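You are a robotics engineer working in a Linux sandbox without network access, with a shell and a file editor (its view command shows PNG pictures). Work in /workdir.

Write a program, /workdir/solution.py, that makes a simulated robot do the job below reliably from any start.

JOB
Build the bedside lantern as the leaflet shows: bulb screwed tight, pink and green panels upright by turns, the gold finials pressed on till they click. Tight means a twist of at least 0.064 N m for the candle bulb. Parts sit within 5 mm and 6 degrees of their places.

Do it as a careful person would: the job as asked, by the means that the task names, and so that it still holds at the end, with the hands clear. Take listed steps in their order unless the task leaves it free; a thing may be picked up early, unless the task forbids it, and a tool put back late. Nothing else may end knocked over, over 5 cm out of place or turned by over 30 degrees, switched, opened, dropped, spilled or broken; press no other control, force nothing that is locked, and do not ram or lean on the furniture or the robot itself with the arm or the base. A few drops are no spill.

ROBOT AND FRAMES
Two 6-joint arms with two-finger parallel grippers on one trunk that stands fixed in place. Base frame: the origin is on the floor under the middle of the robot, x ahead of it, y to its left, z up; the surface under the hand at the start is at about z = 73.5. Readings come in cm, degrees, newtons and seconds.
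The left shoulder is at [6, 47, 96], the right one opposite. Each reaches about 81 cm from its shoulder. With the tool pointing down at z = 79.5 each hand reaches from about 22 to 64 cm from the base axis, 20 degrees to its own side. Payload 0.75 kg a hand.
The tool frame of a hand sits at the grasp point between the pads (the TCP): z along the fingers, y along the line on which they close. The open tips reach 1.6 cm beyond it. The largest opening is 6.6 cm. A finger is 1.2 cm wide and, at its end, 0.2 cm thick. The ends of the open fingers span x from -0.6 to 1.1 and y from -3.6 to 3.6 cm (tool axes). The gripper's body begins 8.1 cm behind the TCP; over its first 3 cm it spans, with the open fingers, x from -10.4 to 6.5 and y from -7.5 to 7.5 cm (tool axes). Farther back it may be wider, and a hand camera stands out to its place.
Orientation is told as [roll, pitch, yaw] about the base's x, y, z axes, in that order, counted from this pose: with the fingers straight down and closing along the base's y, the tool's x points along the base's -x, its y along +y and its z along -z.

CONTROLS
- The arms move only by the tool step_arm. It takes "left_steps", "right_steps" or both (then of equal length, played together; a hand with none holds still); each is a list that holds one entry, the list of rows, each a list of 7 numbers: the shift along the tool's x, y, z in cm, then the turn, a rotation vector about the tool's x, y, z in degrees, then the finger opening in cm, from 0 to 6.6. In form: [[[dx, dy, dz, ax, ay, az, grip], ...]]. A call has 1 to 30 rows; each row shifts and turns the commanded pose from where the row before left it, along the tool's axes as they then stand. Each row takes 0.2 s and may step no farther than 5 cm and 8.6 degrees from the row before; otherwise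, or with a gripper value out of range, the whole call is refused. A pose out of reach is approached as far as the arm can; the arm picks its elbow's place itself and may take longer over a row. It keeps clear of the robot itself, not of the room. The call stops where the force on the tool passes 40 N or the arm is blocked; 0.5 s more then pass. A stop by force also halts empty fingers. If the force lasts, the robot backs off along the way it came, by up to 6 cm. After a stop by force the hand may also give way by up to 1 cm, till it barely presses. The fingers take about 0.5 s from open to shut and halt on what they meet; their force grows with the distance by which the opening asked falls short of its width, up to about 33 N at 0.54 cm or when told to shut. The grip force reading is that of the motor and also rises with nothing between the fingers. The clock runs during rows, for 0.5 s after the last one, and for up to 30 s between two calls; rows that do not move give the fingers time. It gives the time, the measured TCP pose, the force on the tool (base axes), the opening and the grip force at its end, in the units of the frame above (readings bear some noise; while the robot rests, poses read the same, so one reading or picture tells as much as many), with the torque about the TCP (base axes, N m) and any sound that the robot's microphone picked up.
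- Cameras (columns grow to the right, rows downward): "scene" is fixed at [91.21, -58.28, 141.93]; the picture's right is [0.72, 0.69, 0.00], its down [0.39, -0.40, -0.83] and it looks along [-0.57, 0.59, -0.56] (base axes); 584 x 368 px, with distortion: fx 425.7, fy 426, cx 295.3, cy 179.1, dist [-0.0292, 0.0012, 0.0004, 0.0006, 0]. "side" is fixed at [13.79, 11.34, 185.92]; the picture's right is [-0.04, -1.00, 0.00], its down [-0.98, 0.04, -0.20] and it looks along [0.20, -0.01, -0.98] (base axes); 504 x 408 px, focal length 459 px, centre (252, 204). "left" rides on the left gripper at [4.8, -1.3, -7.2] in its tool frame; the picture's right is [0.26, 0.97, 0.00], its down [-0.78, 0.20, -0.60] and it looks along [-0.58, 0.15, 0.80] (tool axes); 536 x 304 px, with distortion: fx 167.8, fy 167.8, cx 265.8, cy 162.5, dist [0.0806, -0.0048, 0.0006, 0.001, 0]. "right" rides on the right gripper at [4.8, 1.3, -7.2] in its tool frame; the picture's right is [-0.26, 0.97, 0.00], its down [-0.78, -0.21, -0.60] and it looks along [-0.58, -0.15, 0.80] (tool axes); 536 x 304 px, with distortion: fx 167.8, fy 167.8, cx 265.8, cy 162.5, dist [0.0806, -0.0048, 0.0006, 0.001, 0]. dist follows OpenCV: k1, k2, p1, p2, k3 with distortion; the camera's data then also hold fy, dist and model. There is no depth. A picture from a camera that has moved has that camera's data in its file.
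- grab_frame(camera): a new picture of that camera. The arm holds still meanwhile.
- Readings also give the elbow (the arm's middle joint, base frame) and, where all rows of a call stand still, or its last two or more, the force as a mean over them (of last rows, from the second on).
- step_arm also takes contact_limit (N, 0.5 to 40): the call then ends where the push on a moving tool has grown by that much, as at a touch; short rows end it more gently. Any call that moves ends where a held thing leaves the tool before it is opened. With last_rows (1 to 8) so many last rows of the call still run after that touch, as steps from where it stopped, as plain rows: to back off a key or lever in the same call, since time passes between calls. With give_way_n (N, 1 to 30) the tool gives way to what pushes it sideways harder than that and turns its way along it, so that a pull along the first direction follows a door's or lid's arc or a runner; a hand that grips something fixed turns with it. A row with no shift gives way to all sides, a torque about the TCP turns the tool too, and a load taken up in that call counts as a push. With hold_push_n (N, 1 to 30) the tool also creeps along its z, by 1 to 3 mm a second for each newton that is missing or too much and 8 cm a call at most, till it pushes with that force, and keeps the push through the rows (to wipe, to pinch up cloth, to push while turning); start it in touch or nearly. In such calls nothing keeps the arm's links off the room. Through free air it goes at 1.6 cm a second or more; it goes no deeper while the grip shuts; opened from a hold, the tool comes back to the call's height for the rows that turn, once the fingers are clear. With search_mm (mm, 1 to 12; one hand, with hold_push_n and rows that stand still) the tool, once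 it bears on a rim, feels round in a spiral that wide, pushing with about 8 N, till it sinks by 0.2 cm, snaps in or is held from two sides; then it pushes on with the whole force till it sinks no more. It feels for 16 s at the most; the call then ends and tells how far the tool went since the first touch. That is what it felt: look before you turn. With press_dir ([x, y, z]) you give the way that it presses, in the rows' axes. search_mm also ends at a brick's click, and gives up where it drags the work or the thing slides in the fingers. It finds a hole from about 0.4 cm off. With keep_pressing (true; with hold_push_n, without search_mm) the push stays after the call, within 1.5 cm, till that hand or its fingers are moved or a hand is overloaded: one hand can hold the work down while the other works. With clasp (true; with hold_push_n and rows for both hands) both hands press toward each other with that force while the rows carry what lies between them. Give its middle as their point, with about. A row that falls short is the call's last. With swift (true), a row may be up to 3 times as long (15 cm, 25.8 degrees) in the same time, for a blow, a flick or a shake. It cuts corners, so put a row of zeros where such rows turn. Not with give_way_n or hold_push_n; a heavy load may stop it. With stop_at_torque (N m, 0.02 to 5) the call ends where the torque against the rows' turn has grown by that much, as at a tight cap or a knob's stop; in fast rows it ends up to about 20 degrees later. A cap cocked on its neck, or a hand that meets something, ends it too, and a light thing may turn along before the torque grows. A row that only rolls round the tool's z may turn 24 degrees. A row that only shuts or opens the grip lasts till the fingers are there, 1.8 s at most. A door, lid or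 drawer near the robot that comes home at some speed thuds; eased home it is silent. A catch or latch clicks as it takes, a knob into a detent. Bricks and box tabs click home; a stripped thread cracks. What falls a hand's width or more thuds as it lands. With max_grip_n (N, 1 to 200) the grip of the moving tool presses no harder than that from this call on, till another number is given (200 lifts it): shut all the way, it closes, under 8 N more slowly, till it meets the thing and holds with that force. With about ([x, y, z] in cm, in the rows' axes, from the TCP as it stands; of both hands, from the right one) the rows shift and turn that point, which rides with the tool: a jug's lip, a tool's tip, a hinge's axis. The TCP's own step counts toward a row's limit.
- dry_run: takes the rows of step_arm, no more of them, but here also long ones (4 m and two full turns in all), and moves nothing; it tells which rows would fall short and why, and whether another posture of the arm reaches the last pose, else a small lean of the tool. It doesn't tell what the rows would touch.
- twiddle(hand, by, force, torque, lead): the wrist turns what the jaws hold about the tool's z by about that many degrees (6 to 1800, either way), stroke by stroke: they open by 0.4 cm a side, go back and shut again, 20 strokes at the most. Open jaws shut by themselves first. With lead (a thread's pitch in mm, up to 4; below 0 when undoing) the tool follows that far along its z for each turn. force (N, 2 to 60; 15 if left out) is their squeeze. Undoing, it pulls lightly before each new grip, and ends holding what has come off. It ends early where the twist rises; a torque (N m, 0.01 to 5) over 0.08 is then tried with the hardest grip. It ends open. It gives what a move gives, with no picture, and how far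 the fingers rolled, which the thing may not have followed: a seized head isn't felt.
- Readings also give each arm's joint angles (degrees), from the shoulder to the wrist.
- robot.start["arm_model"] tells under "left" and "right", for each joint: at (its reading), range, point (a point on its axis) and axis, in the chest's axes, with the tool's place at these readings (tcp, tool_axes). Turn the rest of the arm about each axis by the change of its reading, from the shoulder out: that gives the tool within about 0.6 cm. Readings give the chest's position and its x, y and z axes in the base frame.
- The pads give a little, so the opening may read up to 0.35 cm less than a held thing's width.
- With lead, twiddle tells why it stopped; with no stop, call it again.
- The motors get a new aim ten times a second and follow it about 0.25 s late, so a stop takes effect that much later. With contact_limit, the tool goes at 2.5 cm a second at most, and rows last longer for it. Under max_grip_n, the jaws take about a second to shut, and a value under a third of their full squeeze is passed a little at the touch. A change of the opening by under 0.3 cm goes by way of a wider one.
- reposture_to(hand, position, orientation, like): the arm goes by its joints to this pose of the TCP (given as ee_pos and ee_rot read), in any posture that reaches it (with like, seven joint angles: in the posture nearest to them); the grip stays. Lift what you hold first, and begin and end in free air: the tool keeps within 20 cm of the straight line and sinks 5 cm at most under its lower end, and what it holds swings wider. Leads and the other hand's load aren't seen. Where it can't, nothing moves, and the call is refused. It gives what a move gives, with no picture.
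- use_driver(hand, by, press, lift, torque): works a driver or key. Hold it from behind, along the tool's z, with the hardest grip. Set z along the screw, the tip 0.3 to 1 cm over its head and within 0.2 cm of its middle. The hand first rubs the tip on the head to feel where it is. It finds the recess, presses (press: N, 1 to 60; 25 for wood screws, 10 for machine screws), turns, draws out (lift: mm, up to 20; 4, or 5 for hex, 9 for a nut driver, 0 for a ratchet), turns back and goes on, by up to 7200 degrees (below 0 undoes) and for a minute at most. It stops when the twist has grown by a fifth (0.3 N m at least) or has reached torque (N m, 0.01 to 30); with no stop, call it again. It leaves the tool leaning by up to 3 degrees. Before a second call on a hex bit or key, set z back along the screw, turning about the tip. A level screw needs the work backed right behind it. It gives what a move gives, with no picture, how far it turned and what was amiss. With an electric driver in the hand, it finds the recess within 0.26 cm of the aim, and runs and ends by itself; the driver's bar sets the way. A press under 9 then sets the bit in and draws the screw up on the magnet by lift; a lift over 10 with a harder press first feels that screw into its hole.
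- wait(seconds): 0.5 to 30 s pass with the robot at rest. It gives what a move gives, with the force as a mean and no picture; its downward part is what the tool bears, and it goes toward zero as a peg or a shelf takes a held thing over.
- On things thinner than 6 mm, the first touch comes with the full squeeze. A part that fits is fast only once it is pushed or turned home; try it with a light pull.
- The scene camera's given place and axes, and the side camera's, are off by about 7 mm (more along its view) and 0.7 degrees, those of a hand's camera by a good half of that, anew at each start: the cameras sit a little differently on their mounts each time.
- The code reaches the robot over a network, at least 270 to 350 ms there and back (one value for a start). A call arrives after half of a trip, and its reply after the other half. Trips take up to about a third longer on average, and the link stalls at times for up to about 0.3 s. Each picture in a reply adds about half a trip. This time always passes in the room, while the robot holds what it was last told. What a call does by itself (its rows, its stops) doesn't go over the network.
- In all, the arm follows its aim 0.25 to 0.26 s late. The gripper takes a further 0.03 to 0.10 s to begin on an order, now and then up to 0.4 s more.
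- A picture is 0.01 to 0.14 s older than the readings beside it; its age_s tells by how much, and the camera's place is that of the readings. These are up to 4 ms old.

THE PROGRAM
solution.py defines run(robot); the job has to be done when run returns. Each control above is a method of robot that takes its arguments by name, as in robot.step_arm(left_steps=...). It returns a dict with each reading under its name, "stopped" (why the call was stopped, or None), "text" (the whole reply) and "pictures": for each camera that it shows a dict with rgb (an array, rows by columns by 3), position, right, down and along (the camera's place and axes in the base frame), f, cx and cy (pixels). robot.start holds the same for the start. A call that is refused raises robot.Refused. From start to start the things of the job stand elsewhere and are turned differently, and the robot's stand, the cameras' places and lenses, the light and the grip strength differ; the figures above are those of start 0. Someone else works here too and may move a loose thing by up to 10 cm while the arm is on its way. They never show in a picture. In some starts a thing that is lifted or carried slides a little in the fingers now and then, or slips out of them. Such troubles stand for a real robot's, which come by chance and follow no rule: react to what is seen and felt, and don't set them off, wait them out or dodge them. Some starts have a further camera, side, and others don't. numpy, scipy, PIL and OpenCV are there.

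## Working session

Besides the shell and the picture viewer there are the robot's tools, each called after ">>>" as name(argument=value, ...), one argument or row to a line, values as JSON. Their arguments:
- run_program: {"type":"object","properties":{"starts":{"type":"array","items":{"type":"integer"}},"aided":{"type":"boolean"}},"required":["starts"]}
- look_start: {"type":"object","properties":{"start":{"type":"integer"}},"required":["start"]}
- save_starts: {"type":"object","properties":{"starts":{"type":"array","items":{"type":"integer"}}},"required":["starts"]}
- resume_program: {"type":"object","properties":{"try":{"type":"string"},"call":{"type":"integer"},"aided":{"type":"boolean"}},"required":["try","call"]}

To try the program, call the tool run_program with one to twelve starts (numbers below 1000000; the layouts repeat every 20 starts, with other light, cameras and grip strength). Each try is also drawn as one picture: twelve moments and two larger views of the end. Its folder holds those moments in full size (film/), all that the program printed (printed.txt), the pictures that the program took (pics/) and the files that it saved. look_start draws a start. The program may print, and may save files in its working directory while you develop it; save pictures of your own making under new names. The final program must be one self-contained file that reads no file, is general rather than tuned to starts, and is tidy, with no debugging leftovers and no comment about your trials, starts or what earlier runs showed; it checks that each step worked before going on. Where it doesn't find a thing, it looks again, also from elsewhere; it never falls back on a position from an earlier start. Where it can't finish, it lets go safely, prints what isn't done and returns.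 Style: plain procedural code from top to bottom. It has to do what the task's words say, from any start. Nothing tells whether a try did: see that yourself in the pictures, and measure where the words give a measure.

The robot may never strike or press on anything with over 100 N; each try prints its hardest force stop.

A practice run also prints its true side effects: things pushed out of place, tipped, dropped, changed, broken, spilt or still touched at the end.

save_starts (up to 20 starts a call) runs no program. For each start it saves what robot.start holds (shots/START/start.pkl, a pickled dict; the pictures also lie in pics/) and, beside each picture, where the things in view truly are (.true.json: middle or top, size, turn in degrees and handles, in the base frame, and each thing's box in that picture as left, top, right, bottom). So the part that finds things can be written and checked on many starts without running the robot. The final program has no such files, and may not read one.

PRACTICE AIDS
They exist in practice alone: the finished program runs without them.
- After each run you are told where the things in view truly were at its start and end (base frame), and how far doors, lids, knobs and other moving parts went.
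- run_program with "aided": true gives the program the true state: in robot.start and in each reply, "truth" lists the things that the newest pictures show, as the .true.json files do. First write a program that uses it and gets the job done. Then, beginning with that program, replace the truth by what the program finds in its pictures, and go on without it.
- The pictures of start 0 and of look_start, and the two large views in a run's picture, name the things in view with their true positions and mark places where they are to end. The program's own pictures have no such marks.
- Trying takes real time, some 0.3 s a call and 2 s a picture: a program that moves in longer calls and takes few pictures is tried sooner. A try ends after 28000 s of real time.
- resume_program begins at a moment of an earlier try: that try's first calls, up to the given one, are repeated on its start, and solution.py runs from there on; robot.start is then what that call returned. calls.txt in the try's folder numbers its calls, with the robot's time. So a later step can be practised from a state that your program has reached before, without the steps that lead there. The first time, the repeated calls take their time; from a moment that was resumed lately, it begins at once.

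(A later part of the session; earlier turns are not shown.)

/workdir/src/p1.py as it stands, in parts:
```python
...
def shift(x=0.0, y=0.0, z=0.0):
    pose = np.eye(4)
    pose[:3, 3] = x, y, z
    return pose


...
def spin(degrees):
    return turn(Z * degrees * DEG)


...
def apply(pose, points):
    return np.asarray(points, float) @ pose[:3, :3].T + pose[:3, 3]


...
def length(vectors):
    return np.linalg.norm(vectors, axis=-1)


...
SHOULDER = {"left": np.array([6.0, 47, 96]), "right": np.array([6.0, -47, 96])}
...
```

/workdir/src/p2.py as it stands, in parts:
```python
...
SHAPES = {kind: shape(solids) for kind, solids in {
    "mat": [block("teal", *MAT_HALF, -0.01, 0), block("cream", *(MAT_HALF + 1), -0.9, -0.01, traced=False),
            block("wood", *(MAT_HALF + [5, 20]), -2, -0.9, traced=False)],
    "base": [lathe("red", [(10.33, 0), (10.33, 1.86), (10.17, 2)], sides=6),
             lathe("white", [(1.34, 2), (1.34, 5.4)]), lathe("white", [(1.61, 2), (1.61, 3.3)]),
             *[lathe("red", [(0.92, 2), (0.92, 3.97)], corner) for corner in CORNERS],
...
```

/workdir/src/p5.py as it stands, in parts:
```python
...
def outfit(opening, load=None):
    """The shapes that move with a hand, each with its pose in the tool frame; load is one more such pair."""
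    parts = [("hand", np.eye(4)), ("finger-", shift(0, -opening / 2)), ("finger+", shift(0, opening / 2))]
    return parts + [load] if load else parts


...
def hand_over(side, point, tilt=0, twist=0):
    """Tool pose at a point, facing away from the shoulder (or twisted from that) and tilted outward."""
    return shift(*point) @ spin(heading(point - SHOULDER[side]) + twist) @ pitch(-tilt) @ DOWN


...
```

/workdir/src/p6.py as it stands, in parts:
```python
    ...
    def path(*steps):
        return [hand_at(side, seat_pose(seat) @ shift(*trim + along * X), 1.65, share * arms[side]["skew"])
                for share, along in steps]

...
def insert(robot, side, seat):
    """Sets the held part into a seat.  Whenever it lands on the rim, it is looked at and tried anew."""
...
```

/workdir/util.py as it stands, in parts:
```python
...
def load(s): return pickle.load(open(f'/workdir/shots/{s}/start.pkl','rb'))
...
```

```bash
cd /workdir && cat src/p7.py rec.py
```

```text
# ---------------------------------------------------------------- looking round

COUNTS = {"base": 1, "crown": 1, "post": 6, "green": 3, "pink": 3, "bulb": 1, "finial": 6, "ring": 1}
NAMES = {kind: [f"{kind} {k + 1}" for k in range(count)] if count > 1 else [kind] for kind, count in COUNTS.items()}
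HOLDERS = {"post": "cup", "pink": "stand", "green": "stand"}
SEATS = {"bulb": [("base", shift(z=4.2))], "post": [("base", corner @ shift(z=2)) for corner in CORNERS],
         "pink": [("base", slot @ shift(z=2)) for slot in SLOTS], "crown": [("base", shift(z=15.76))],
         "finial": [("crown", corner @ shift(z=1.08)) for corner in CORNERS]}
SEATS["green"] = SEATS["pink"]
VIEWS = {"right": [(-12, -48), (0, -44), (-13, -31), (-2, -26), (-8, -8), (7, -12)],
         "left": [(-16, 30), (-6, 35), (3, 28), (-16, 16), (-6, 19), (4, 10), (-4, 0)]}


def find_mat(robot):
    """Finds the mat that the kit lies on; if need be, looks again with the hands held higher."""
    pictures = robot.start["pictures"]
    for _ in range(3):
        for pose in proposals("mat", [prepare(pictures[camera], camera) for camera in pictures], turned(-15, 15.1, 1.5)):
            declare("mat", [1.5, 1.5, 0, 0, 0, 1.5], "mat", None, pose)
            return
        for side in SIDES:
            follow(robot, side, [leaned(side, shift(z=6) @ pose_of(side), pose_of(side)[:3, 3] - 300 * Z)])
        pictures = {camera: robot.grab_frame(camera=camera)["pictures"][camera] for camera in pictures}
    raise Trouble("the kit wasn't found")


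def missing():
    return [name for kind in WIDTH for name in NAMES[kind] if name not in things]


def free_seats(kind):
    return [seat for seat in SEATS.get(kind, []) if present(seat[0]) and not occupant(seat)]


def review(pictures):
    """Brings what is known up to date with these pictures: drops what has gone, and seeks what is missing."""
    angles = {side: arms[side]["angles"] for side in SIDES}
    for name in [name for names in NAMES.values() for name in names]:
        if present(name) and not carrier(name) and name not in known["done"]:
            due, share = agreement([name], pictures)
            if due > (12 if loose(name) else 30) and share < 0.45 * due / (due + 5):
                note("gone", name, due, share)
                del things[name]
    for _ in range(2):
        for kind, names in NAMES.items():
            wanted = [name for name in names if name not in things]
            if wanted:
                find(wanted, pictures, free_seats(kind))
            for name in filter(present, wanted):
                if kind == "finial" and loose(name) and agreement([name], pictures)[1] < 0.9:
                    try_rests(name, pictures)
                if kind in HOLDERS and f"holder of {name}" not in things:
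                    declare(f"holder of {name}", [0.1, 0.1, 0, 0, 0, 1], HOLDERS[kind], None, pose_of(name))
    for side in SIDES:
        set_angles(side, angles[side])
    note("missing", missing())


def take_views(robot, side, points, distance):
    park(robot, OTHER[side])
    pictures = []
    for point in points:
        cross(robot, side, view_of(side, point, distance), None if arms[side]["held"] else 6.6)
        pictures.append(look(robot, side))
    return pictures


def survey(robot, count):
    """Looks over the whole kit, each time from other places, and a second time if something is missing."""
    pictures = []
    for offset in (ring_of(4 * (count > 0), 0, 1, 137 * count), ring_of(4, 0, 1, 137 * count + 200)):
        for side, views in VIEWS.items():
            pictures += take_views(robot, side, apply(pose_of("mat"), [[x, y, 0] for x, y in views]) + offset, 38)
        review(pictures)
        if not missing():
            break


def look_round(robot, spot):
    """Looks closely at what is round a spot."""
    side = min(SIDES, key=lambda side: length(spot - SHOULDER[side]))
    points = np.array([[spot[0] + x, spot[1] + y, MAT_TOP] for x, y in ((-7, -9), (2, -8), (2, 8), (-7, 9))])
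    review(take_views(robot, side, points, 35))


# ---------------------------------------------------------------- the job

THREAD = 0.255      # cm that the bulb sinks in a turn
ROUNDS = 8


def farthest_first(seats, side):
    return sorted(seats, key=lambda seat: -length(seat_pose(seat)[:3, 3] - SHOULDER[side]))


def sits(kind, seat):
    """Whether a seat holds a part of this kind as it should."""
    name = occupant(seat)
    if name is None or kind_of(name) != kind or (kind == "finial" and name not in known["done"]):
        return False
    foot, lean = offset_from(name, seat)
    return length(foot[:2]) < 0.45 and foot[2] < 0.45 and lean < 5.5


def fill(robot, kind, seats):
    """Fills these seats, one after the other, with parts of a kind, and then looks whether all sit well."""
    if all(sits(kind, seat) for seat in seats):
        return
    for k, seat in enumerate(seats):
        for tries in itertools.count():
            if sits(kind, seat):
                break
            checkpoint()
            names = [name for name in filter(present, NAMES[kind])
                     if name not in map(occupant, seats[:k]) and name not in known["done"]]
            if not names or tries > 4:
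                raise Trouble(f"no {kind} could be put in its place")
            side = next((side for side in SIDES if arms[side]["held"]), None)
            if side:
                place(robot, side, known["goal"])
            elif kind == "finial" and occupant(seat):
                press_again(robot, *next_move([occupant(seat)], seat, []))
            else:
                relays = free_spots(2, 6, 5) if kind == "finial" else [other for other in free_seats(kind) if other is not seat]
                side, name, grasp, known["goal"] = next_move([occupant(seat)] if occupant(seat) else names, seat, relays)
                pick(robot, side, name, grasp)
                place(robot, side, known["goal"])
    if kind != "bulb":
        look_round(robot, seat_pose(SEATS["bulb"][0])[:3, 3])
    note("sits", [(occupant(seat), *offset_from(occupant(seat), seat)) for seat in seats if occupant(seat)])
    if not all(sits(kind, seat) for seat in seats):
        raise Trouble(f"a {kind} doesn't sit as it should")


def put_back(robot):
    """Sets what the hands hold back where it came from."""
    for side in SIDES:
        if arms[side]["held"]:
            place(robot, side, arms[side]["origin"])


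def draw_base_near(robot):
    """Slides the empty base to where both arms can work on it, if it stands far off."""
    def remoteness(pose):
        return max(length(pose[:2, 3] - SHOULDER[side][:2]) + 6 * (side == "left") for side in SIDES)
    spots = free_spots(9.5, 11.5, 1, "base")
    if len(family("base")) > 1 or not spots or remoteness(pose_of("base")) < max(69, remoteness(seat_pose(spots[0])) + 2):
        return
    put_back(robot)
    side, _, grasp, goal = next_move(["base"], spots[0], [])
    reach_for(robot, side, "base", grasp)
    shut(robot, side, "base")
    start, way = pose_of(side), (seat_pose(goal) - pose_of("base"))[:3, 3] * [1, 1, 0]
    follow(robot, side, [shift(*way * k / 4) @ start for k in range(1, 5)], 0.6)
    things["base"]["pivot"] = things["base"]["pivot"] + (pose_of(side) - start)[:3, 3] * [1, 1, 0]
    loosen("base", doubt("base"))
    open_up(robot, side, "base")
    inspect(robot, side, "base", free=False)
    rise(robot, side)
    inspect(robot, side, "base")
    note("drawn", pose_of("base")[:3, 3], seat_pose(goal)[:3, 3])


def stroke(robot, side):
    """Turns the gripped bulb on, pressing it lightly, till the twist rises.  Gives the degrees turned."""
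    arm = arms[side]
    push(robot, side, 4, pose_of(side)[:3, 3])
    before, step = arm["angles"][5], shift(z=THREAD * 8 / 360) @ spin(8)
    rows = [row for _ in range(30) for row in rows_to(side, arm["command"] @ step)]
    reply = call(robot, "step_arm", **{side + "_steps": [rows]}, stop_at_torque=0.1)
    if reply["stopped"]:
        resume_control(robot, side)
    note("stroke", (arm["angles"][5] - before) / DEG, reply[side + "_moment"], arm["force"], arm["opening"])
    return (arm["angles"][5] - before) / DEG * SIGN[side]


def tighten(robot):
    """Screws the bulb in, stroke by stroke, till it has sunk and twice won't turn on."""
    checkpoint()
    side = min(SIDES, key=lambda side: length(pose_of("base")[:3, 3] - SHOULDER[side]))
    seat, stops = SEATS["bulb"][0], 0

    def start_pose():
        axis = apply(seat_pose(seat), [0, 0, offset_from("bulb", seat)[0][2] + 5.5])
        return leaned(side, hand_over(side, axis, 0, 120), axis)

    reach_for(robot, side, "bulb", inverse(pose_of("bulb")) @ start_pose())
    for _ in range(12):
        shut(robot, side, "bulb")
        degrees = stroke(robot, side)
        open_up(robot, side, "bulb")
        things["bulb"]["pivot"] = things["bulb"]["pivot"] - Z * THREAD * degrees / 360
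        loosen("base", [0.2, 0.2, 0, 0, 0, 8])
        follow(robot, side, [start_pose()], 3.6)
        inspect(robot, side, "bulb", "base")
        stops = stops + 1 if degrees < (200 if stops == 0 else 60) else 0
        note("bulb", *offset_from("bulb", seat), pose_of("base")[:2, 3], heading(pose_of("base")[:3, 0]))
        if stops >= 2 and offset_from("bulb", seat)[0][2] < -0.5:
            known["done"].add("bulb")
            rise(robot, side)
            return
        follow(robot, side, [start_pose()], 1.2)
    raise Trouble("the bulb doesn't get tight")


def panel_seats(kind):
    """Every other slot: pink begins with the slot that is hardest to reach."""
    farthest = farthest_first(SEATS[kind], "left")[0]
    first = known.setdefault("first slot", [seat is farthest for seat in SEATS[kind]].index(True))
    return farthest_first(SEATS[kind][(first + PANELS.index(kind)) % 2::2], "left")


def build(robot):
    """Takes the leaflet's steps in their order, passing over what is done."""
    if not present("base"):
        raise Trouble("the base wasn't found")
    if "bulb" not in known["done"]:
        draw_base_near(robot)
        fill(robot, "bulb", SEATS["bulb"])
        tighten(robot)
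    if "crown" not in known["done"]:
        fill(robot, "post", farthest_first(SEATS["post"], "left"))
        for kind in PANELS:
            fill(robot, kind, panel_seats(kind))
        fill(robot, "crown", SEATS["crown"])
        known["done"].add("crown")
    if not present("crown"):
        raise Trouble("the crown isn't to be seen")
    fill(robot, "finial", farthest_first(SEATS["finial"], "right"))


def draw_back(robot):
    """Takes the hands up, clear of everything, and forgets what has slipped out of them."""
    for side in SIDES:
        name = arms[side]["held"]
        if name and not holding(side, kind_of(name)):
            arms[side]["held"] = None
            del things[name]
        elif name and kind_of(name) == "finial":
            for seat in free_seats("finial"):
                if arms[side]["held"] and length(offset_from(name, seat)[0]) < 0.5:
                    let_go(robot, side, seat)
        elif not name and arms[side]["grip"] == 0:
            set_grip(robot, side, min(6.6, arms[side]["opening"] + 1.6))
        rise(robot, side)


def recover(robot, count):
    """After a trouble: finds out anew where things are."""
    spot = pose_of(known["busy"])[:3, 3]
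    draw_back(robot)
    look_round(robot, spot)
    if missing():
        survey(robot, count)
    for side in SIDES:
        if arms[side]["held"]:
            loosen(arms[side]["held"], 0.3 * doubt(arms[side]["held"]))


def set_down(robot, side):
    """Lays what a hand holds on a free part of the mat."""
    spots = free_spots(4, 8, 1) or free_spots(2, 2, 1)
    parts = outfit(arms[side]["opening"], load_of(side))
    path = rising(side, leaned(side, hand_over(side, seat_pose(spots[0])[:3, 3] + 15 * Z), seat_pose(spots[0])[:3, 3]), parts, 0)
    cross(robot, side, path[-1])
    follow(robot, side, [shift(z=MAT_TOP - lowest(path[0], parts)) @ path[0]], 1.0)
    name, arms[side]["held"] = arms[side]["held"], None
    del things[name]
    open_up(robot, side, kind_of(name))


def wind_up(robot):
    """Sets down what is still held, and takes the hands clear."""
    try:
        draw_back(robot)
        put_back(robot)
    except Trouble as trouble:
        print(f"While putting a part back: {trouble}.")
    for side in SIDES:
        try:
            if arms[side]["held"]:
                set_down(robot, side)
            park(robot, side)
        except Trouble as trouble:
            print(f"While taking the {side} hand clear: {trouble}.")


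def not_done():
    """The steps of the job that aren't known to be done."""
    steps = ["bulb"] * ("bulb" not in known["done"])
    for kind in ("post", *PANELS, "crown", "finial"):
        if sum(present(seat[0]) and sits(kind, seat) for seat in SEATS[kind]) < COUNTS[kind]:
            steps.append(kind)
    return steps


def run(robot):
    set_up(robot.start)
    for count in range(ROUNDS):
        try:
            if "mat" not in things:
                for side in SIDES:
                    resume_control(robot, side)
                find_mat(robot)
                survey(robot, 0)
            else:
                recover(robot, count)
            build(robot)
            break
        except Trouble as trouble:
            note("TROUBLE", trouble)
            print(f"Trouble: {trouble}.")
    if "mat" in things:
        wind_up(robot)
    print("Not done: " + ", ".join(not_done()) + "." if not_done() else "The lantern is built.")


import pickle, time, copy, traceback, base64, zlib
LOG = []
_CP = {}
def _strip(reply):
    out = dict(reply)
    if "pictures" in out:
        out["pictures"] = {k: {**p, "rgb": cv2.imencode(".png", p["rgb"], [cv2.IMWRITE_PNG_COMPRESSION, 1])[1]} for k, p in out["pictures"].items()}
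    return out
def _snap():
    return dict(mean=known["mean"].copy(), sd=np.sqrt(abs(np.diag(known["cov"]))), things=copy.deepcopy(things), arms=copy.deepcopy(arms))
def note(*a):
    with np.printoptions(precision=2, suppress=True, linewidth=200):
        line = "[%d %.0fs] " % (len(LOG) - 1, _T[0]) + " ".join(("%.2f" % x) if isinstance(x, (float, np.floating)) else str(x) for x in a)
    with open("notes.txt", "a") as f: f.write(line + "\n")
_T = [0]; _T0 = [0]; CAP = 1650
def checkpoint():
    _CP[len(LOG) - 1] = zlib.compress(pickle.dumps((known, things, arms)))
    note("CHECKPOINT")
class Spy:
    def __init__(self, robot):
        self._r = robot; self.start = robot.start; self.Refused = robot.Refused
        LOG.append(dict(name="start", kw={}, out=_strip(robot.start)))
    def __getattr__(self, name):
        def f(**kw):
            pre = copy.deepcopy(arms)
            if _T[0] - _T0[0] > CAP or time.process_time() > 600: raise RuntimeError("dev cap")
            try: out = getattr(self._r, name)(**kw)
            except self._r.Refused as e:
                note("REFUSED", name, e); raise
            LOG.append(dict(name=name, kw=kw, out=_strip(out), arms=pre))
            _T[0] = out.get("time", _T[0])
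            odd = [l for l in out.get("text", "").split("\n") if not l.startswith(("left_", "right_", "chest", "time", "left joints", "right joints"))] if name not in ("grab_frame", "dry_run") else []
            if odd: note(name, odd)
            return out
        return f
_look = look
def look(robot, side, *a, **k):
    before = known["mean"].copy()
    picture = _look(robot, side, *a, **k)
    LOG[-1]["snaps"] = {side: dict(_snap(), before=before, match=picture.get("match"))}
    return picture
_run = run
def run(robot):
    t = time.process_time()
    try:
        robot = Spy(robot)
        if "RESUME" in globals():
            LOG.extend([dict(name="", kw={}, out={})] * RESUME[0])
            kn, th, ar = pickle.loads(zlib.decompress(base64.b64decode(RESUME[1])))
            things.update(th); arms.update(ar); known.update(kn)
            globals().get("experiment", build)(robot)
        else: _run(robot)
    except Exception:
        note(traceback.format_exc()); print(traceback.format_exc()[-200:])
    finally:
        note("cpu", time.process_time() - t)
        pickle.dump(LOG, open("log.pkl", "wb"))
        pickle.dump(_CP, open("cp.pkl", "wb"))
```

```bash
cd /workdir && cat x2.py && cat dev.py | head -80 && python - <<'P'
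import pickle,glob
b=pickle.load(open(glob.glob('runs/016_start70*')[0]+'/body.pkl','rb'))
print(type(b),len(b)); 
it=list(b.items()) if isinstance(b,dict) else b
for x in it[:3]: print(str(x)[:900])
P
df -h /workdir | tail -1; ls runs | wc -l
```

```text
def long_rows(side, poses):
    here, rows = arms[side]["command"], []
    for pose in poses:
        change = inverse(here) @ pose
        rows.append([*change[:3, 3].tolist(), *(rotation_of(change) / DEG).tolist(), 3.4]); here = pose
    return rows
def body_map(robot):
    park(robot, "left"); cross(robot, "right", hand_over("right", np.array([30.0, -47, 98])), 3.4)
    out = []
    for az, tilt, twist, r in itertools.product((0, 35), (-48, -28, -15, 0, 15, 28, 48), (0, 90), (12, 14, 16, 18, 20, 22, 25, 28)):
        point = SHOULDER["right"] * [1, 1, 0] + apply(spin(az), [r, 0, 75.5])
        pose = hand_over("right", point, tilt, twist)
        try: text = robot.dry_run(right_steps=[long_rows("right", [shift(z=h) @ pose for h in (20, 12, 6, 3, 0)])])["text"]
        except robot.Refused as e: text = "REFUSED " + str(e)
        out.append((az, tilt, twist, r, text))
    pickle.dump(out, open("body.pkl", "wb"))
def build(robot):
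    for name in filter(present, NAMES["finial"]):
        spot = apply(pose_of(name), 1.1 * Z)
        on_mat = apply(inverse(pose_of("mat")), spot)
        if on_mat[1] > -40.5 and name != "finial 1": continue
        checkpoint()
        for dist, twist, tilt in ((22, 0, -10), (14, 0, 0), (14, 70, 0), (14, -70, 0), (14, 0, -20), (10, 0, 0)):
            pose = hand_over("right", spot, tilt, twist) @ shift(-4.8 + 0.45 * dist, 0, 7.2 - 0.88 * dist)
            if not reachable("right", pose) or lowest(pose, outfit(6.6)) < 77.3: note("skip", name, dist, twist); continue
            try:
                if dist == 22: cross(robot, "right", rising("right", pose, outfit(6.6), 300)[-1], 6.6)
                follow(robot, "right", [pose]); p = look(robot, "right"); note("view", name, dist, twist, tilt, p["match"].get(name))
            except Trouble as t: note("TROUBLE", t)
        rise(robot, "right")
    if abs(robot.start["right_ee_pos"][0] - 35.19) < 99 and pose_of("base")[1, 3] > 8.5 and pose_of("base")[0, 3] < 38.3: body_map(robot)
import sys,time
from util import load,truth,log,pic,sheet,save,up,gam,ortho,virt
import pickle,glob
for f in sorted(glob.glob('/workdir/src/p[0-9].py')): exec(compile(open(f).read(),f,'exec'))
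np.set_printoptions(precision=2,suppress=True,linewidth=190)
KIND={'lantern base':'base','lantern post':'post','plum blossom panel':'pink','bamboo panel':'green','gold finial':'finial','lantern crown':'crown'}
def overlay(picture,camera,k=2,box=None,g=.65,names=None):
    names=names or bodies(); e=outlines(picture,pose_of(camera),names)
    eye,world,outward,rows=place_edges(e,names,camera)
    im=gam(up(picture['rgb'],k),g).copy()
    if len(world):
        off,found=seek_edges(picture,eye,world,outward,e,np.full(len(world),2.5))
        for u,o,f in zip(project(picture,eye,world)[0],off,found):
            col=(0,255,0) if f and abs(o)<.6 else (255,255,0) if f and o>0 else (0,200,255) if f else (255,0,255)
            cv2.circle(im,(int((u[0]+.5)*k*8-4),int((u[1]+.5)*k*8-4)),6,col,-1,cv2.LINE_AA,3)
    return im if box is None else im[box[1]*k:box[3]*k,box[0]*k:box[2]*k]
def from_truth(s,sp=.05):
    n={}
    for t in truth(s):
        k=KIND[t['name']]; n[k]=n.get(k,0)+1; name=k if k in('base','crown') else f'{k} {n[k]}'
        yaw=t['yaw']+(0 if k in('base','crown') else 0)
        P=shift(*t['centre'][:2],t['foot_top_z'][0])@spin(yaw)
        declare(name,[sp,sp,0,0,0,.7 if k not in('post','finial') else 0],k,None,P)
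        if k=='post': declare(f'cup {n[k]}',[sp,sp,0,0,0,0],'cup',None,P)
        if k in('pink','green'): declare(f'stand {k} {n[k]}',[sp,sp,0,0,0,.7],'stand',None,P)
def at_picture(side,picture):
    T=camera_pose(picture)@inverse(things[side+' camera']['pose']); set_angles(side,joints_for(side,T))
def st(n): return known['mean'][things[n]['slot']]
def sd(n): return np.sqrt(np.diag(known['cov']))[things[n]['slot']]
def restore(f='t1.pkl'):
    P,th,cov=pickle.load(open(f,'rb')); set_up(log('003')[0][2]); things.update(th); known['cov']=cov; return P
def goto(P,i):
    m,a,side,p,rep=P[i]; take_readings(rep); known['mean']=m.copy(); arms[side]['angles']=a; return side,p
def zoom(p,camera,at,size=6,px=500,names=None,upv=Z,dots=True,g=.6):
    eye=pose_of(camera); at=np.array(at,float); a=at-eye[:3,3]; D=length(a); a=a/D; r=unit(np.cross(a,upv)); dn=np.cross(a,r)
    U,V=np.meshgrid(*[(np.arange(px)-px/2+.5)/px*size]*2)
    im=gam(sample(p['rgb'],project(p,eye,at+U[...,None]*r+V[...,None]*dn)[0]),g).copy()
    if dots:
        names=names or bodies(); e=outlines(p,eye,names); _,W,O,_=place_edges(e,names,camera); W=W-eye[:3,3]; W=W/(W@a)[:,None]*D
        for w in W:
            u=np.array([w@r,w@dn])/size*px+px/2-.5
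            if abs(u).max()<3000: cv2.circle(im,(int(u[0]*8),int(u[1]*8)),10,(0,255,0),-1,cv2.LINE_AA,3)
    return im
def unstrip(o):
    if 'pictures' in o:
        for p in o['pictures'].values():
            if p['rgb'].ndim<3: p['rgb']=cv2.imdecode(p['rgb'],cv2.IMREAD_COLOR)
    return o
def folder(r,s=None): return sorted(glob.glob(f'/workdir/runs/{r:03d}_start{s}' if s is not None else f'/workdir/runs/{r:03d}_*'))[0]
def rlog(r,s=None):
    L=pickle.load(open(folder(r,s)+'/log.pkl','rb')); unstrip(L[0]['out']); return L
def rpic(L,i): c,p=list(unstrip(L[i]['out'])['pictures'].items())[0]; return prepare(p,c)
def jump(L,i):
    cam,S=list(L[i]['snaps'].items())[0]
    things.clear(); things.update(S['things']); arms.update(S['arms']); known['mean']=S['mean'].copy(); known['cov']=np.diag(S['sd']**2)
    return cam,rpic(L,i)
def shots(L): return [i for i,l in enumerate(L) if l['name']=='grab_frame']
def scat(x,y,c=None,title='',size=(300,260)):
    im=np.full((size[1],size[0],3),255,np.uint8); x=np.array(x,float);y=np.array(y,float); c=np.zeros(len(x),int) if c is None else np.unique(c,return_inverse=True)[1]
    cols=[(0,0,255),(255,0,0),(0,160,0),(200,150,0),(180,0,180),(0,180,180),(0,0,0),(120,120,120)]
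    x0,x1,y0,y1=x.min(),x.max()+1e-9,y.min(),y.max()+1e-9; f=lambda a,b:(int(10+(a-x0)/(x1-x0)*(size[0]-20)),int(size[1]-18-(b-y0)/(y1-y0)*(size[1]-40)))
    cv2.line(im,f(x0,0),f(x1,0),(200,200,200))
    for a,b,k in zip(x,y,c): cv2.circle(im,f(a,b),1,cols[k%8],-1)
    cv2.putText(im,'%s y %.2f..%.2f'%(title,y0,y1),(2,13),0,.45,(0,0,0)); cv2.putText(im,'x %.2f..%.2f'%(x0,x1),(2,size[1]-3),0,.45,(0,0,0)); im[:,-1]=0; im[-1]=0
    return im
def note(*a): print(*[("%.2f"%x) if isinstance(x,(float,np.floating)) else x for x in a])
def checkpoint(): pass
def wire(p,camera,at,size,px,segs,upv,g=.5):
    im=zoom(p,camera,at,size,px,None,upv,False,g); eye=pose_of(camera); a=np.array(at)-eye[:3,3]; D=length(a); a=a/D; r=unit(np.cross(a,upv)); dn=np.cross(a,r)
    for col,W in segs:
        W=np.array(W)-eye[:3,3]; W=W/(W@a)[:,None]*D; u=np.c_[W@r,W@dn]/size*px+px/2-.5
        cv2.polylines(im,[(u*8).astype(np.int32)],False,col,1,cv2.LINE_AA,3)
    return im
def panel_wire(n):
    T=pose_of(n); return [((0,255,0),apply(T,[[-2.93,y,13.5],[-2.93,y,0],[2.93,y,0],[2.93,y,13.5],[-2.93,y,13.5]])) for y in(-.21,.21)]
<class 'list'> 224
(0, -48, 0, 12, "right hand would fall short: row 2, 3, 4, 5 (row 2: the arm would meet the robot's body; short by 2.5 cm and 0.0 degrees; another posture of the arm reaches the last pose)")
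(0, -48, 0, 14, 'every row is in reach')
(0, -48, 0, 16, 'every row is in reach')
/dev/vda        252G  2.5G   79G   3% /
62
```

```bash
cd /workdir && ls runs/014_start58* && for s in 58 45 52 48 40 44 46; do echo == $s; grep -E "TROUBLE|REFUSED|body" runs/014_start$s*/notes.txt | cut -c1-260 | head -14; done
```

```text
calls.txt
cp.pkl
film.png
notes.txt
printed.txt
solution.py
== 58
[340 589s] TROUBLE the pink 3 isn't where it was
[350 607s] TROUBLE the pink 3 isn't where it was
[737 1253s] step_arm ["right hand out of reach, approached as far as the arm can: row 1 (row 1: the arm would meet the robot's body; short by 0.4 cm and 0.0 degrees)"]
[737 1253s] REFUSED reposture_to it found no way there; nothing moved
[739 1256s] TROUBLE the right arm was stopped: out of reach
[753 1278s] step_arm ["right hand out of reach, approached as far as the arm can: row 3 (row 3: the arm would meet the robot's body; short by 0.4 cm and 0.0 degrees)"]
[753 1278s] REFUSED reposture_to it found no way there; nothing moved
[754 1279s] REFUSED reposture_to it found no way there; nothing moved
[755 1281s] REFUSED reposture_to it found no way there; nothing moved
[757 1283s] TROUBLE the right arm was stopped: out of reach
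[771 1306s] step_arm ["right hand out of reach, approached as far as the arm can: row 3 (row 3: the arm would meet the robot's body; short by 0.4 cm and 0.0 degrees)"]
[771 1306s] REFUSED reposture_to it found no way there; nothing moved
[772 1307s] step_arm ["right hand out of reach, approached as far as the arm can: row 1 (row 1: the arm would meet the robot's body; short by 1.8 cm and 0.0 degrees)"]
[772 1307s] REFUSED reposture_to it found no way there; nothing moved
== 45
[833 1498s] step_arm ["right hand out of reach, approached as far as the arm can: row 5 (row 5: the arm would meet the robot's body; short by 0.3 cm and 0.0 degrees)"]
[833 1498s] REFUSED reposture_to it found no way there; nothing moved
[835 1500s] TROUBLE the right arm was stopped: out of reach
[849 1523s] step_arm ["right hand out of reach, approached as far as the arm can: row 4 (row 4: the arm would meet the robot's body; short by 0.4 cm and 0.0 degrees)"]
[849 1523s] REFUSED reposture_to it found no way there; nothing moved
[850 1524s] REFUSED reposture_to it found no way there; nothing moved
[852 1527s] TROUBLE the right arm was stopped: out of reach
[866 1550s] step_arm ["right hand out of reach, approached as far as the arm can: row 4 (row 4: the arm would meet the robot's body; short by 0.4 cm and 0.0 degrees)"]
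[866 1550s] REFUSED reposture_to it found no way there; nothing moved
[868 1552s] TROUBLE the right arm was stopped: out of reach
[882 1575s] step_arm ["right hand out of reach, approached as far as the arm can: row 4 (row 4: the arm would meet the robot's body; short by 0.3 cm and 0.0 degrees)"]
[882 1575s] REFUSED reposture_to it found no way there; nothing moved
[884 1577s] TROUBLE the right arm was stopped: out of reach
== 52
[680 1171s] TROUBLE the finial 1 isn't where it was
[717 1234s] TROUBLE the finial 6 doesn't lie as it seemed
[728 1252s] TROUBLE the finial 6 doesn't lie as it seemed
[742 1273s] TROUBLE the finial 6 doesn't lie as it seemed
[754 1301s] step_arm ["right hand out of reach, approached as far as the arm can: row 6 (row 6: the arm would meet the robot's body; short by 1.2 cm and 0.0 degrees)"]
[755 1302s] TROUBLE the right arm was stopped: out of reach
[767 1332s] step_arm ["right hand out of reach, approached as far as the arm can: row 6 (row 6: the arm would meet the robot's body; short by 1.5 cm and 0.0 degrees)"]
[768 1333s] TROUBLE the right arm was stopped: out of reach
[780 1363s] step_arm ["right hand out of reach, approached as far as the arm can: row 6 (row 6: the arm would meet the robot's body; short by 1.4 cm and 0.0 degrees)"]
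[781 1364s] TROUBLE the right arm was stopped: out of reach
[793 1394s] step_arm ["right hand out of reach, approached as far as the arm can: row 6 (row 6: the arm would meet the robot's body; short by 1.4 cm and 0.0 degrees)"]
[794 1395s] TROUBLE the right arm was stopped: out of reach
== 48
[712 1223s] TROUBLE the finial 3 doesn't lie as it seemed
[768 1316s] TROUBLE the finial 3 doesn't lie as it seemed
[782 1339s] TROUBLE the finial 3 doesn't lie as it seemed
[793 1358s] TROUBLE the finial 3 doesn't lie as it seemed
[807 1379s] TROUBLE the finial 3 doesn't lie as it seemed
[818 1401s] TROUBLE the finial 3 doesn't lie as it seemed
[830 1422s] TROUBLE the finial 3 doesn't lie as it seemed
[841 1443s] TROUBLE the finial 3 doesn't lie as it seemed
== 40
[669 1167s] TROUBLE the finial 5 doesn't lie as it seemed
[758 1340s] TROUBLE no finial could be put in its place
[823 1460s] TROUBLE no finial could be put in its place
[887 1582s] TROUBLE no finial could be put in its place
== 44
[692 1225s] TROUBLE the finial 3 doesn't lie as it seemed
[726 1281s] TROUBLE the finial 3 doesn't lie as it seemed
[740 1303s] TROUBLE the finial 3 doesn't lie as it seemed
[751 1322s] TROUBLE the finial 3 doesn't lie as it seemed
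[765 1343s] TROUBLE the finial 3 doesn't lie as it seemed
[776 1361s] TROUBLE the finial 3 doesn't lie as it seemed
[790 1383s] TROUBLE the finial 3 doesn't lie as it seemed
[801 1401s] TROUBLE the finial 3 doesn't lie as it seemed
== 46
[733 1294s] TROUBLE the finial 4 doesn't lie as it seemed
[748 1319s] TROUBLE the finial 6 doesn't lie as it seemed
[759 1338s] TROUBLE the finial 4 doesn't lie as it seemed
[773 1359s] TROUBLE the finial 4 doesn't lie as it seemed
[784 1378s] TROUBLE the finial 4 doesn't lie as it seemed
[798 1400s] TROUBLE the finial 4 doesn't lie as it seemed
[809 1419s] TROUBLE the finial 4 doesn't lie as it seemed
[823 1440s] TROUBLE the finial 4 doesn't lie as it seemed
```

```bash
cd /workdir && cat > bm.py <<'P'
from dev import *
import re
b=pickle.load(open(glob.glob('runs/016_start70*')[0]+'/body.pkl','rb'))
D=[]
for az,tilt,twist,r,text in b:
    point = SHOULDER["right"] * [1, 1, 0] + apply(spin(az), [r, 0, 75.5])
    pose = hand_over("right", point, tilt, twist)
    m=re.search(r'fall short: row ([\d, ]+)\(row \d+: ([^;]*);',text)
    rows=[int(x) for x in re.findall(r'\d+',m.group(1))] if m else []
    why=m.group(2) if m else ''
    D.append((az,tilt,twist,r,rows,why,pose))
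if __name__=='__main__':
    from collections import Counter
    print(Counter(d[5] for d in D))
    for az in (0,35):
      for tw in (0,90):
        print('az',az,'tw',tw)
        for tilt in (-48,-28,-15,0,15,28,48):
            print('%4d'%tilt,' '.join('%-7s'%((''.join(map(str,d[4]))+('' if 'body' in d[5] else '*')) if d[4] else '.') for d in D if d[:3]==(az,tilt,tw)))
P
python bm.py
```

```text
Counter({"the arm would meet the robot's body": 128, '': 96})
az 0 tw 0
 -48 2345    .       .       .       .       .       .       .      
 -28 2345    .       .       .       .       .       .       .      
 -15 2345    45      .       .       .       .       .       .      
   0 2345    345     45      .       .       .       .       .      
  15 2345    2345    345     345     5       .       .       .      
  28 2345    2345    2345    345     345     .       .       .      
  48 12345   2345    2345    2345    2345    345     45      .      
az 0 tw 90
 -48 2345    345     345     45      .       .       .       .      
 -28 2345    345     345     45      .       .       .       .      
 -15 2345    345     345     45      .       .       .       .      
   0 2345    345     345     45      .       .       .       .      
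  15 2345    345     345     45      .       .       .       .      
  28 2345    345     345     345     .       .       .       .      
  48 2345    2345    345     345     .       .       .       .      
az 35 tw 0
 -48 2345    345     345     .       .       .       .       .      
 -28 2345    345     345     .       .       .       .       .      
 -15 2345    345     345     45      .       .       .       .      
   0 2345    345     345     345     5       .       .       .      
  15 2345    2345    345     345     45      5       .       .      
  28 2345    2345    2345    345     345     45      45      .      
  48 12345   12345   2345    2345    2345    345     345     .      
az 35 tw 90
 -48 2345    2345    345     345     345     345     345     .      
 -28 2345    2345    345     345     345     45      45      .      
 -15 2345    2345    345     345     45      5       5       .      
   0 2345    2345    345     345     45      5       .       .      
  15 2345    2345    345     345     5       .       .       .      
  28 2345    2345    345     345     5       .       .       .      
  48 2345    2345    345     5       .       .       .       .      
```

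View /workdir/start0/pics/000_scene.png

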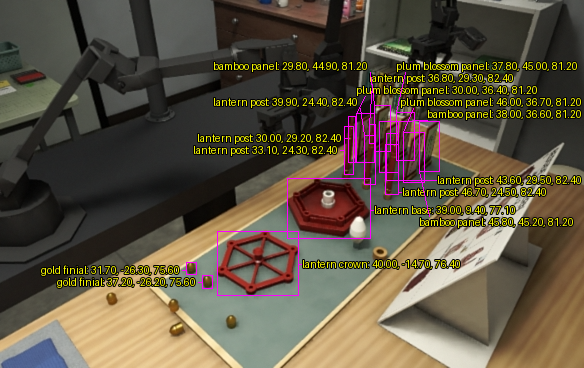

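```bash
cd /workdir && cat > bm2.py <<'P'
from bm import *
H=(20,12,6,3,0)
S=[];Yv=[];meta=[]
for az,tilt,twist,r,rows,why,pose in D:
    for k,h in enumerate(H):
        T=shift(z=h)@pose
        pts=np.vstack([apply(T@at,SHAPES[kind]['cloud']) for kind,at in outfit(3.4)])-SHOULDER['right']*[1,1,0]
        S.append(pts);Yv.append(k+1 in rows);meta.append((az,tilt,twist,r,h))
Yv=np.array(Yv);S=np.array(S);print(S.shape,Yv.mean())
def sdbox(p,hx,hy,top): 
    d=np.stack([abs(p[...,0])-hx,abs(p[...,1])-hy,p[...,2]-top],-1); return d.max(-1)
def sdcyl(p,R,top): return np.maximum(length(p[...,:2])-R,p[...,2]-top)
res=[]
for hx in np.arange(6,16,1.):
  for hy in np.arange(6,18,2.):
    for top in np.arange(80,96,1.5):
        d=sdbox(S,hx,hy,top).min(1)
        for R,t2 in ((0,0),(6,100),(7,100),(8,100),(9,100),(8,94),(10,94)):
            dd=np.minimum(d,sdcyl(S,R,t2).min(1)) if R else d
            res.append((((dd<0)&~Yv).sum()+3*((dd>=0)&Yv).sum(),((dd<0)&~Yv).sum(),((dd>=0)&Yv).sum(),hx,hy,top,R,t2))
res.sort()
for r in res[:10]:print(r)
print([r for r in res if r[2]==0][:5])
P
time python bm2.py
```

```text
(1120, 806, 3) 0.35982142857142857
(np.int64(64), np.int64(40), np.int64(8), np.float64(11.0), np.float64(16.0), np.float64(87.5), 8, 94)
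(np.int64(65), np.int64(47), np.int64(6), np.float64(11.0), np.float64(16.0), np.float64(87.5), 6, 100)
(np.int64(72), np.int64(36), np.int64(12), np.float64(11.0), np.float64(16.0), np.float64(87.5), 0, 0)
(np.int64(73), np.int64(55), np.int64(6), np.float64(11.0), np.float64(16.0), np.float64(87.5), 7, 100)
(np.int64(73), np.int64(64), np.int64(3), np.float64(11.0), np.float64(16.0), np.float64(89.0), 6, 100)
(np.int64(75), np.int64(57), np.int64(6), np.float64(11.0), np.float64(16.0), np.float64(89.0), 8, 94)
(np.int64(76), np.int64(67), np.int64(3), np.float64(11.0), np.float64(16.0), np.float64(89.0), 7, 100)
(np.int64(78), np.int64(39), np.int64(13), np.float64(11.0), np.float64(14.0), np.float64(87.5), 8, 94)
(np.int64(78), np.int64(57), np.int64(7), np.float64(11.0), np.float64(16.0), np.float64(87.5), 10, 94)
(np.int64(79), np.int64(46), np.int64(11), np.float64(11.0), np.float64(14.0), np.float64(87.5), 6, 100)
[(np.int64(104), np.int64(104), np.int64(0), np.float64(12.0), np.float64(14.0), np.float64(89.0), 6, 100), (np.int64(104), np.int64(104), np.int64(0), np.float64(12.0), np.float64(16.0), np.float64(87.5), 8, 100), (np.int64(104), np.int64(104), np.int64(0), np.float64(12.0), np.float64(16.0), np.float64(89.0), 6, 100), (np.int64(107), np.int64(107), np.int64(0), np.float64(12.0), np.float64(14.0), np.float64(89.0), 7, 100), (np.int64(107), np.int64(107), np.int64(0), np.float64(12.0), np.float64(16.0), np.float64(89.0), 7, 100)]
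real	1m55.930s
user	1m55.267s
sys	0m0.150s
```

```bash
cd /workdir && cat > bm3.py <<'P'
exec(open('bm2.py').read().split('res=[]')[0])
S=S+SHOULDER['right']*[1,1,0]
for x in (16.5,17,17.5,18):
  for top in (86,87,88,89,90):
    d=np.maximum(S[...,0]-x,S[...,2]-top).min(1)
    low=np.array([m[4]<=6 for m in meta])
    print(x,top,'false alarm',((d<0)&~Yv).sum(),'missed',((d>=0)&Yv).sum(),'missed low',((d>=0)&Yv&low).sum())
d=np.maximum(S[...,0]-17.5,S[...,2]-88).min(1)
print([(m,round(x,1)) for m,x,y in zip(meta,d,Yv) if y and x>=0])
print([(m,round(x,1)) for m,x,y in zip(meta,d,Yv) if not y and x<-1])
P
python bm3.py; python - <<'P'
import sys; sys.path.insert(0,'/workdir')
import glob,json,os
print(sorted(os.listdir('/workdir/shots'),key=int))
P
```

```text
(1120, 806, 3) 0.35982142857142857
16.5 86 false alarm 19 missed 70 missed low 46
16.5 87 false alarm 26 missed 57 missed low 36
16.5 88 false alarm 34 missed 40 missed low 30
16.5 89 false alarm 45 missed 35 missed low 26
16.5 90 false alarm 58 missed 31 missed low 23
17 86 false alarm 23 missed 38 missed low 16
17 87 false alarm 35 missed 24 missed low 7
17 88 false alarm 47 missed 10 missed low 4
17 89 false alarm 61 missed 8 missed low 2
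17 90 false alarm 74 missed 7 missed low 2
17.5 86 false alarm 44 missed 28 missed low 8
17.5 87 false alarm 63 missed 14 missed low 2
17.5 88 false alarm 77 missed 7 missed low 1
17.5 89 false alarm 91 missed 5 missed low 0
17.5 90 false alarm 111 missed 5 missed low 0
18 86 false alarm 56 missed 26 missed low 7
18 87 false alarm 75 missed 14 missed low 2
18 88 false alarm 86 missed 7 missed low 1
18 89 false alarm 102 missed 5 missed low 0
18 90 false alarm 121 missed 4 missed low 0
[((0, 0, 0, 14, 6), np.float64(0.5)), ((0, 15, 0, 14, 12), np.float64(0.8)), ((0, 28, 0, 14, 12), np.float64(0.4)), ((0, 28, 0, 16, 12), np.float64(1.6)), ((0, 48, 0, 12, 20), np.float64(5.8)), ((35, 48, 0, 12, 20), np.float64(5.8)), ((35, 48, 0, 14, 20), np.float64(5.8))]
[((35, -48, 0, 14, 12), np.float64(-1.8)), ((35, -48, 90, 16, 12), np.float64(-2.3)), ((35, -48, 90, 18, 12), np.float64(-2.3)), ((35, -48, 90, 20, 12), np.float64(-2.3)), ((35, -48, 90, 22, 12), np.float64(-2.3)), ((35, -48, 90, 25, 12), np.float64(-1.4)), ((35, -48, 90, 28, 6), np.float64(-1.5)), ((35, -48, 90, 28, 3), np.float64(-1.5)), ((35, -48, 90, 28, 0), np.float64(-1.5)), ((35, -28, 0, 14, 12), np.float64(-1.8)), ((35, -28, 90, 22, 6), np.float64(-3.3)), ((35, -28, 90, 25, 6), np.float64(-1.4)), ((35, -15, 0, 14, 12), np.float64(-2.0)), ((35, -15, 90, 20, 6), np.float64(-1.2)), ((35, -15, 90, 22, 3), np.float64(-2.8)), ((35, 0, 0, 14, 12), np.float64(-1.7)), ((35, 0, 0, 20, 3), np.float64(-2.1)), ((35, 0, 90, 22, 3), np.float64(-1.1)), ((35, 15, 0, 20, 6), np.float64(-1.4)), ((35, 15, 0, 22, 6), np.float64(-1.4)), ((35, 15, 0, 22, 3), np.float64(-2.2)), ((35, 15, 90, 20, 3), np.float64(-1.0)), ((35, 28, 0, 22, 6), np.float64(-2.7)), ((35, 28, 0, 25, 6), np.float64(-1.1)), ((35, 48, 0, 28, 3), np.float64(-1.6)), ((35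, 48, 0, 28, 0), np.float64(-2.8))]
['0', '1', '2', '3', '4', '5', '6', '7', '8', '9', '10', '11', '12', '13', '14', '15', '16', '17', '18', '19']
```

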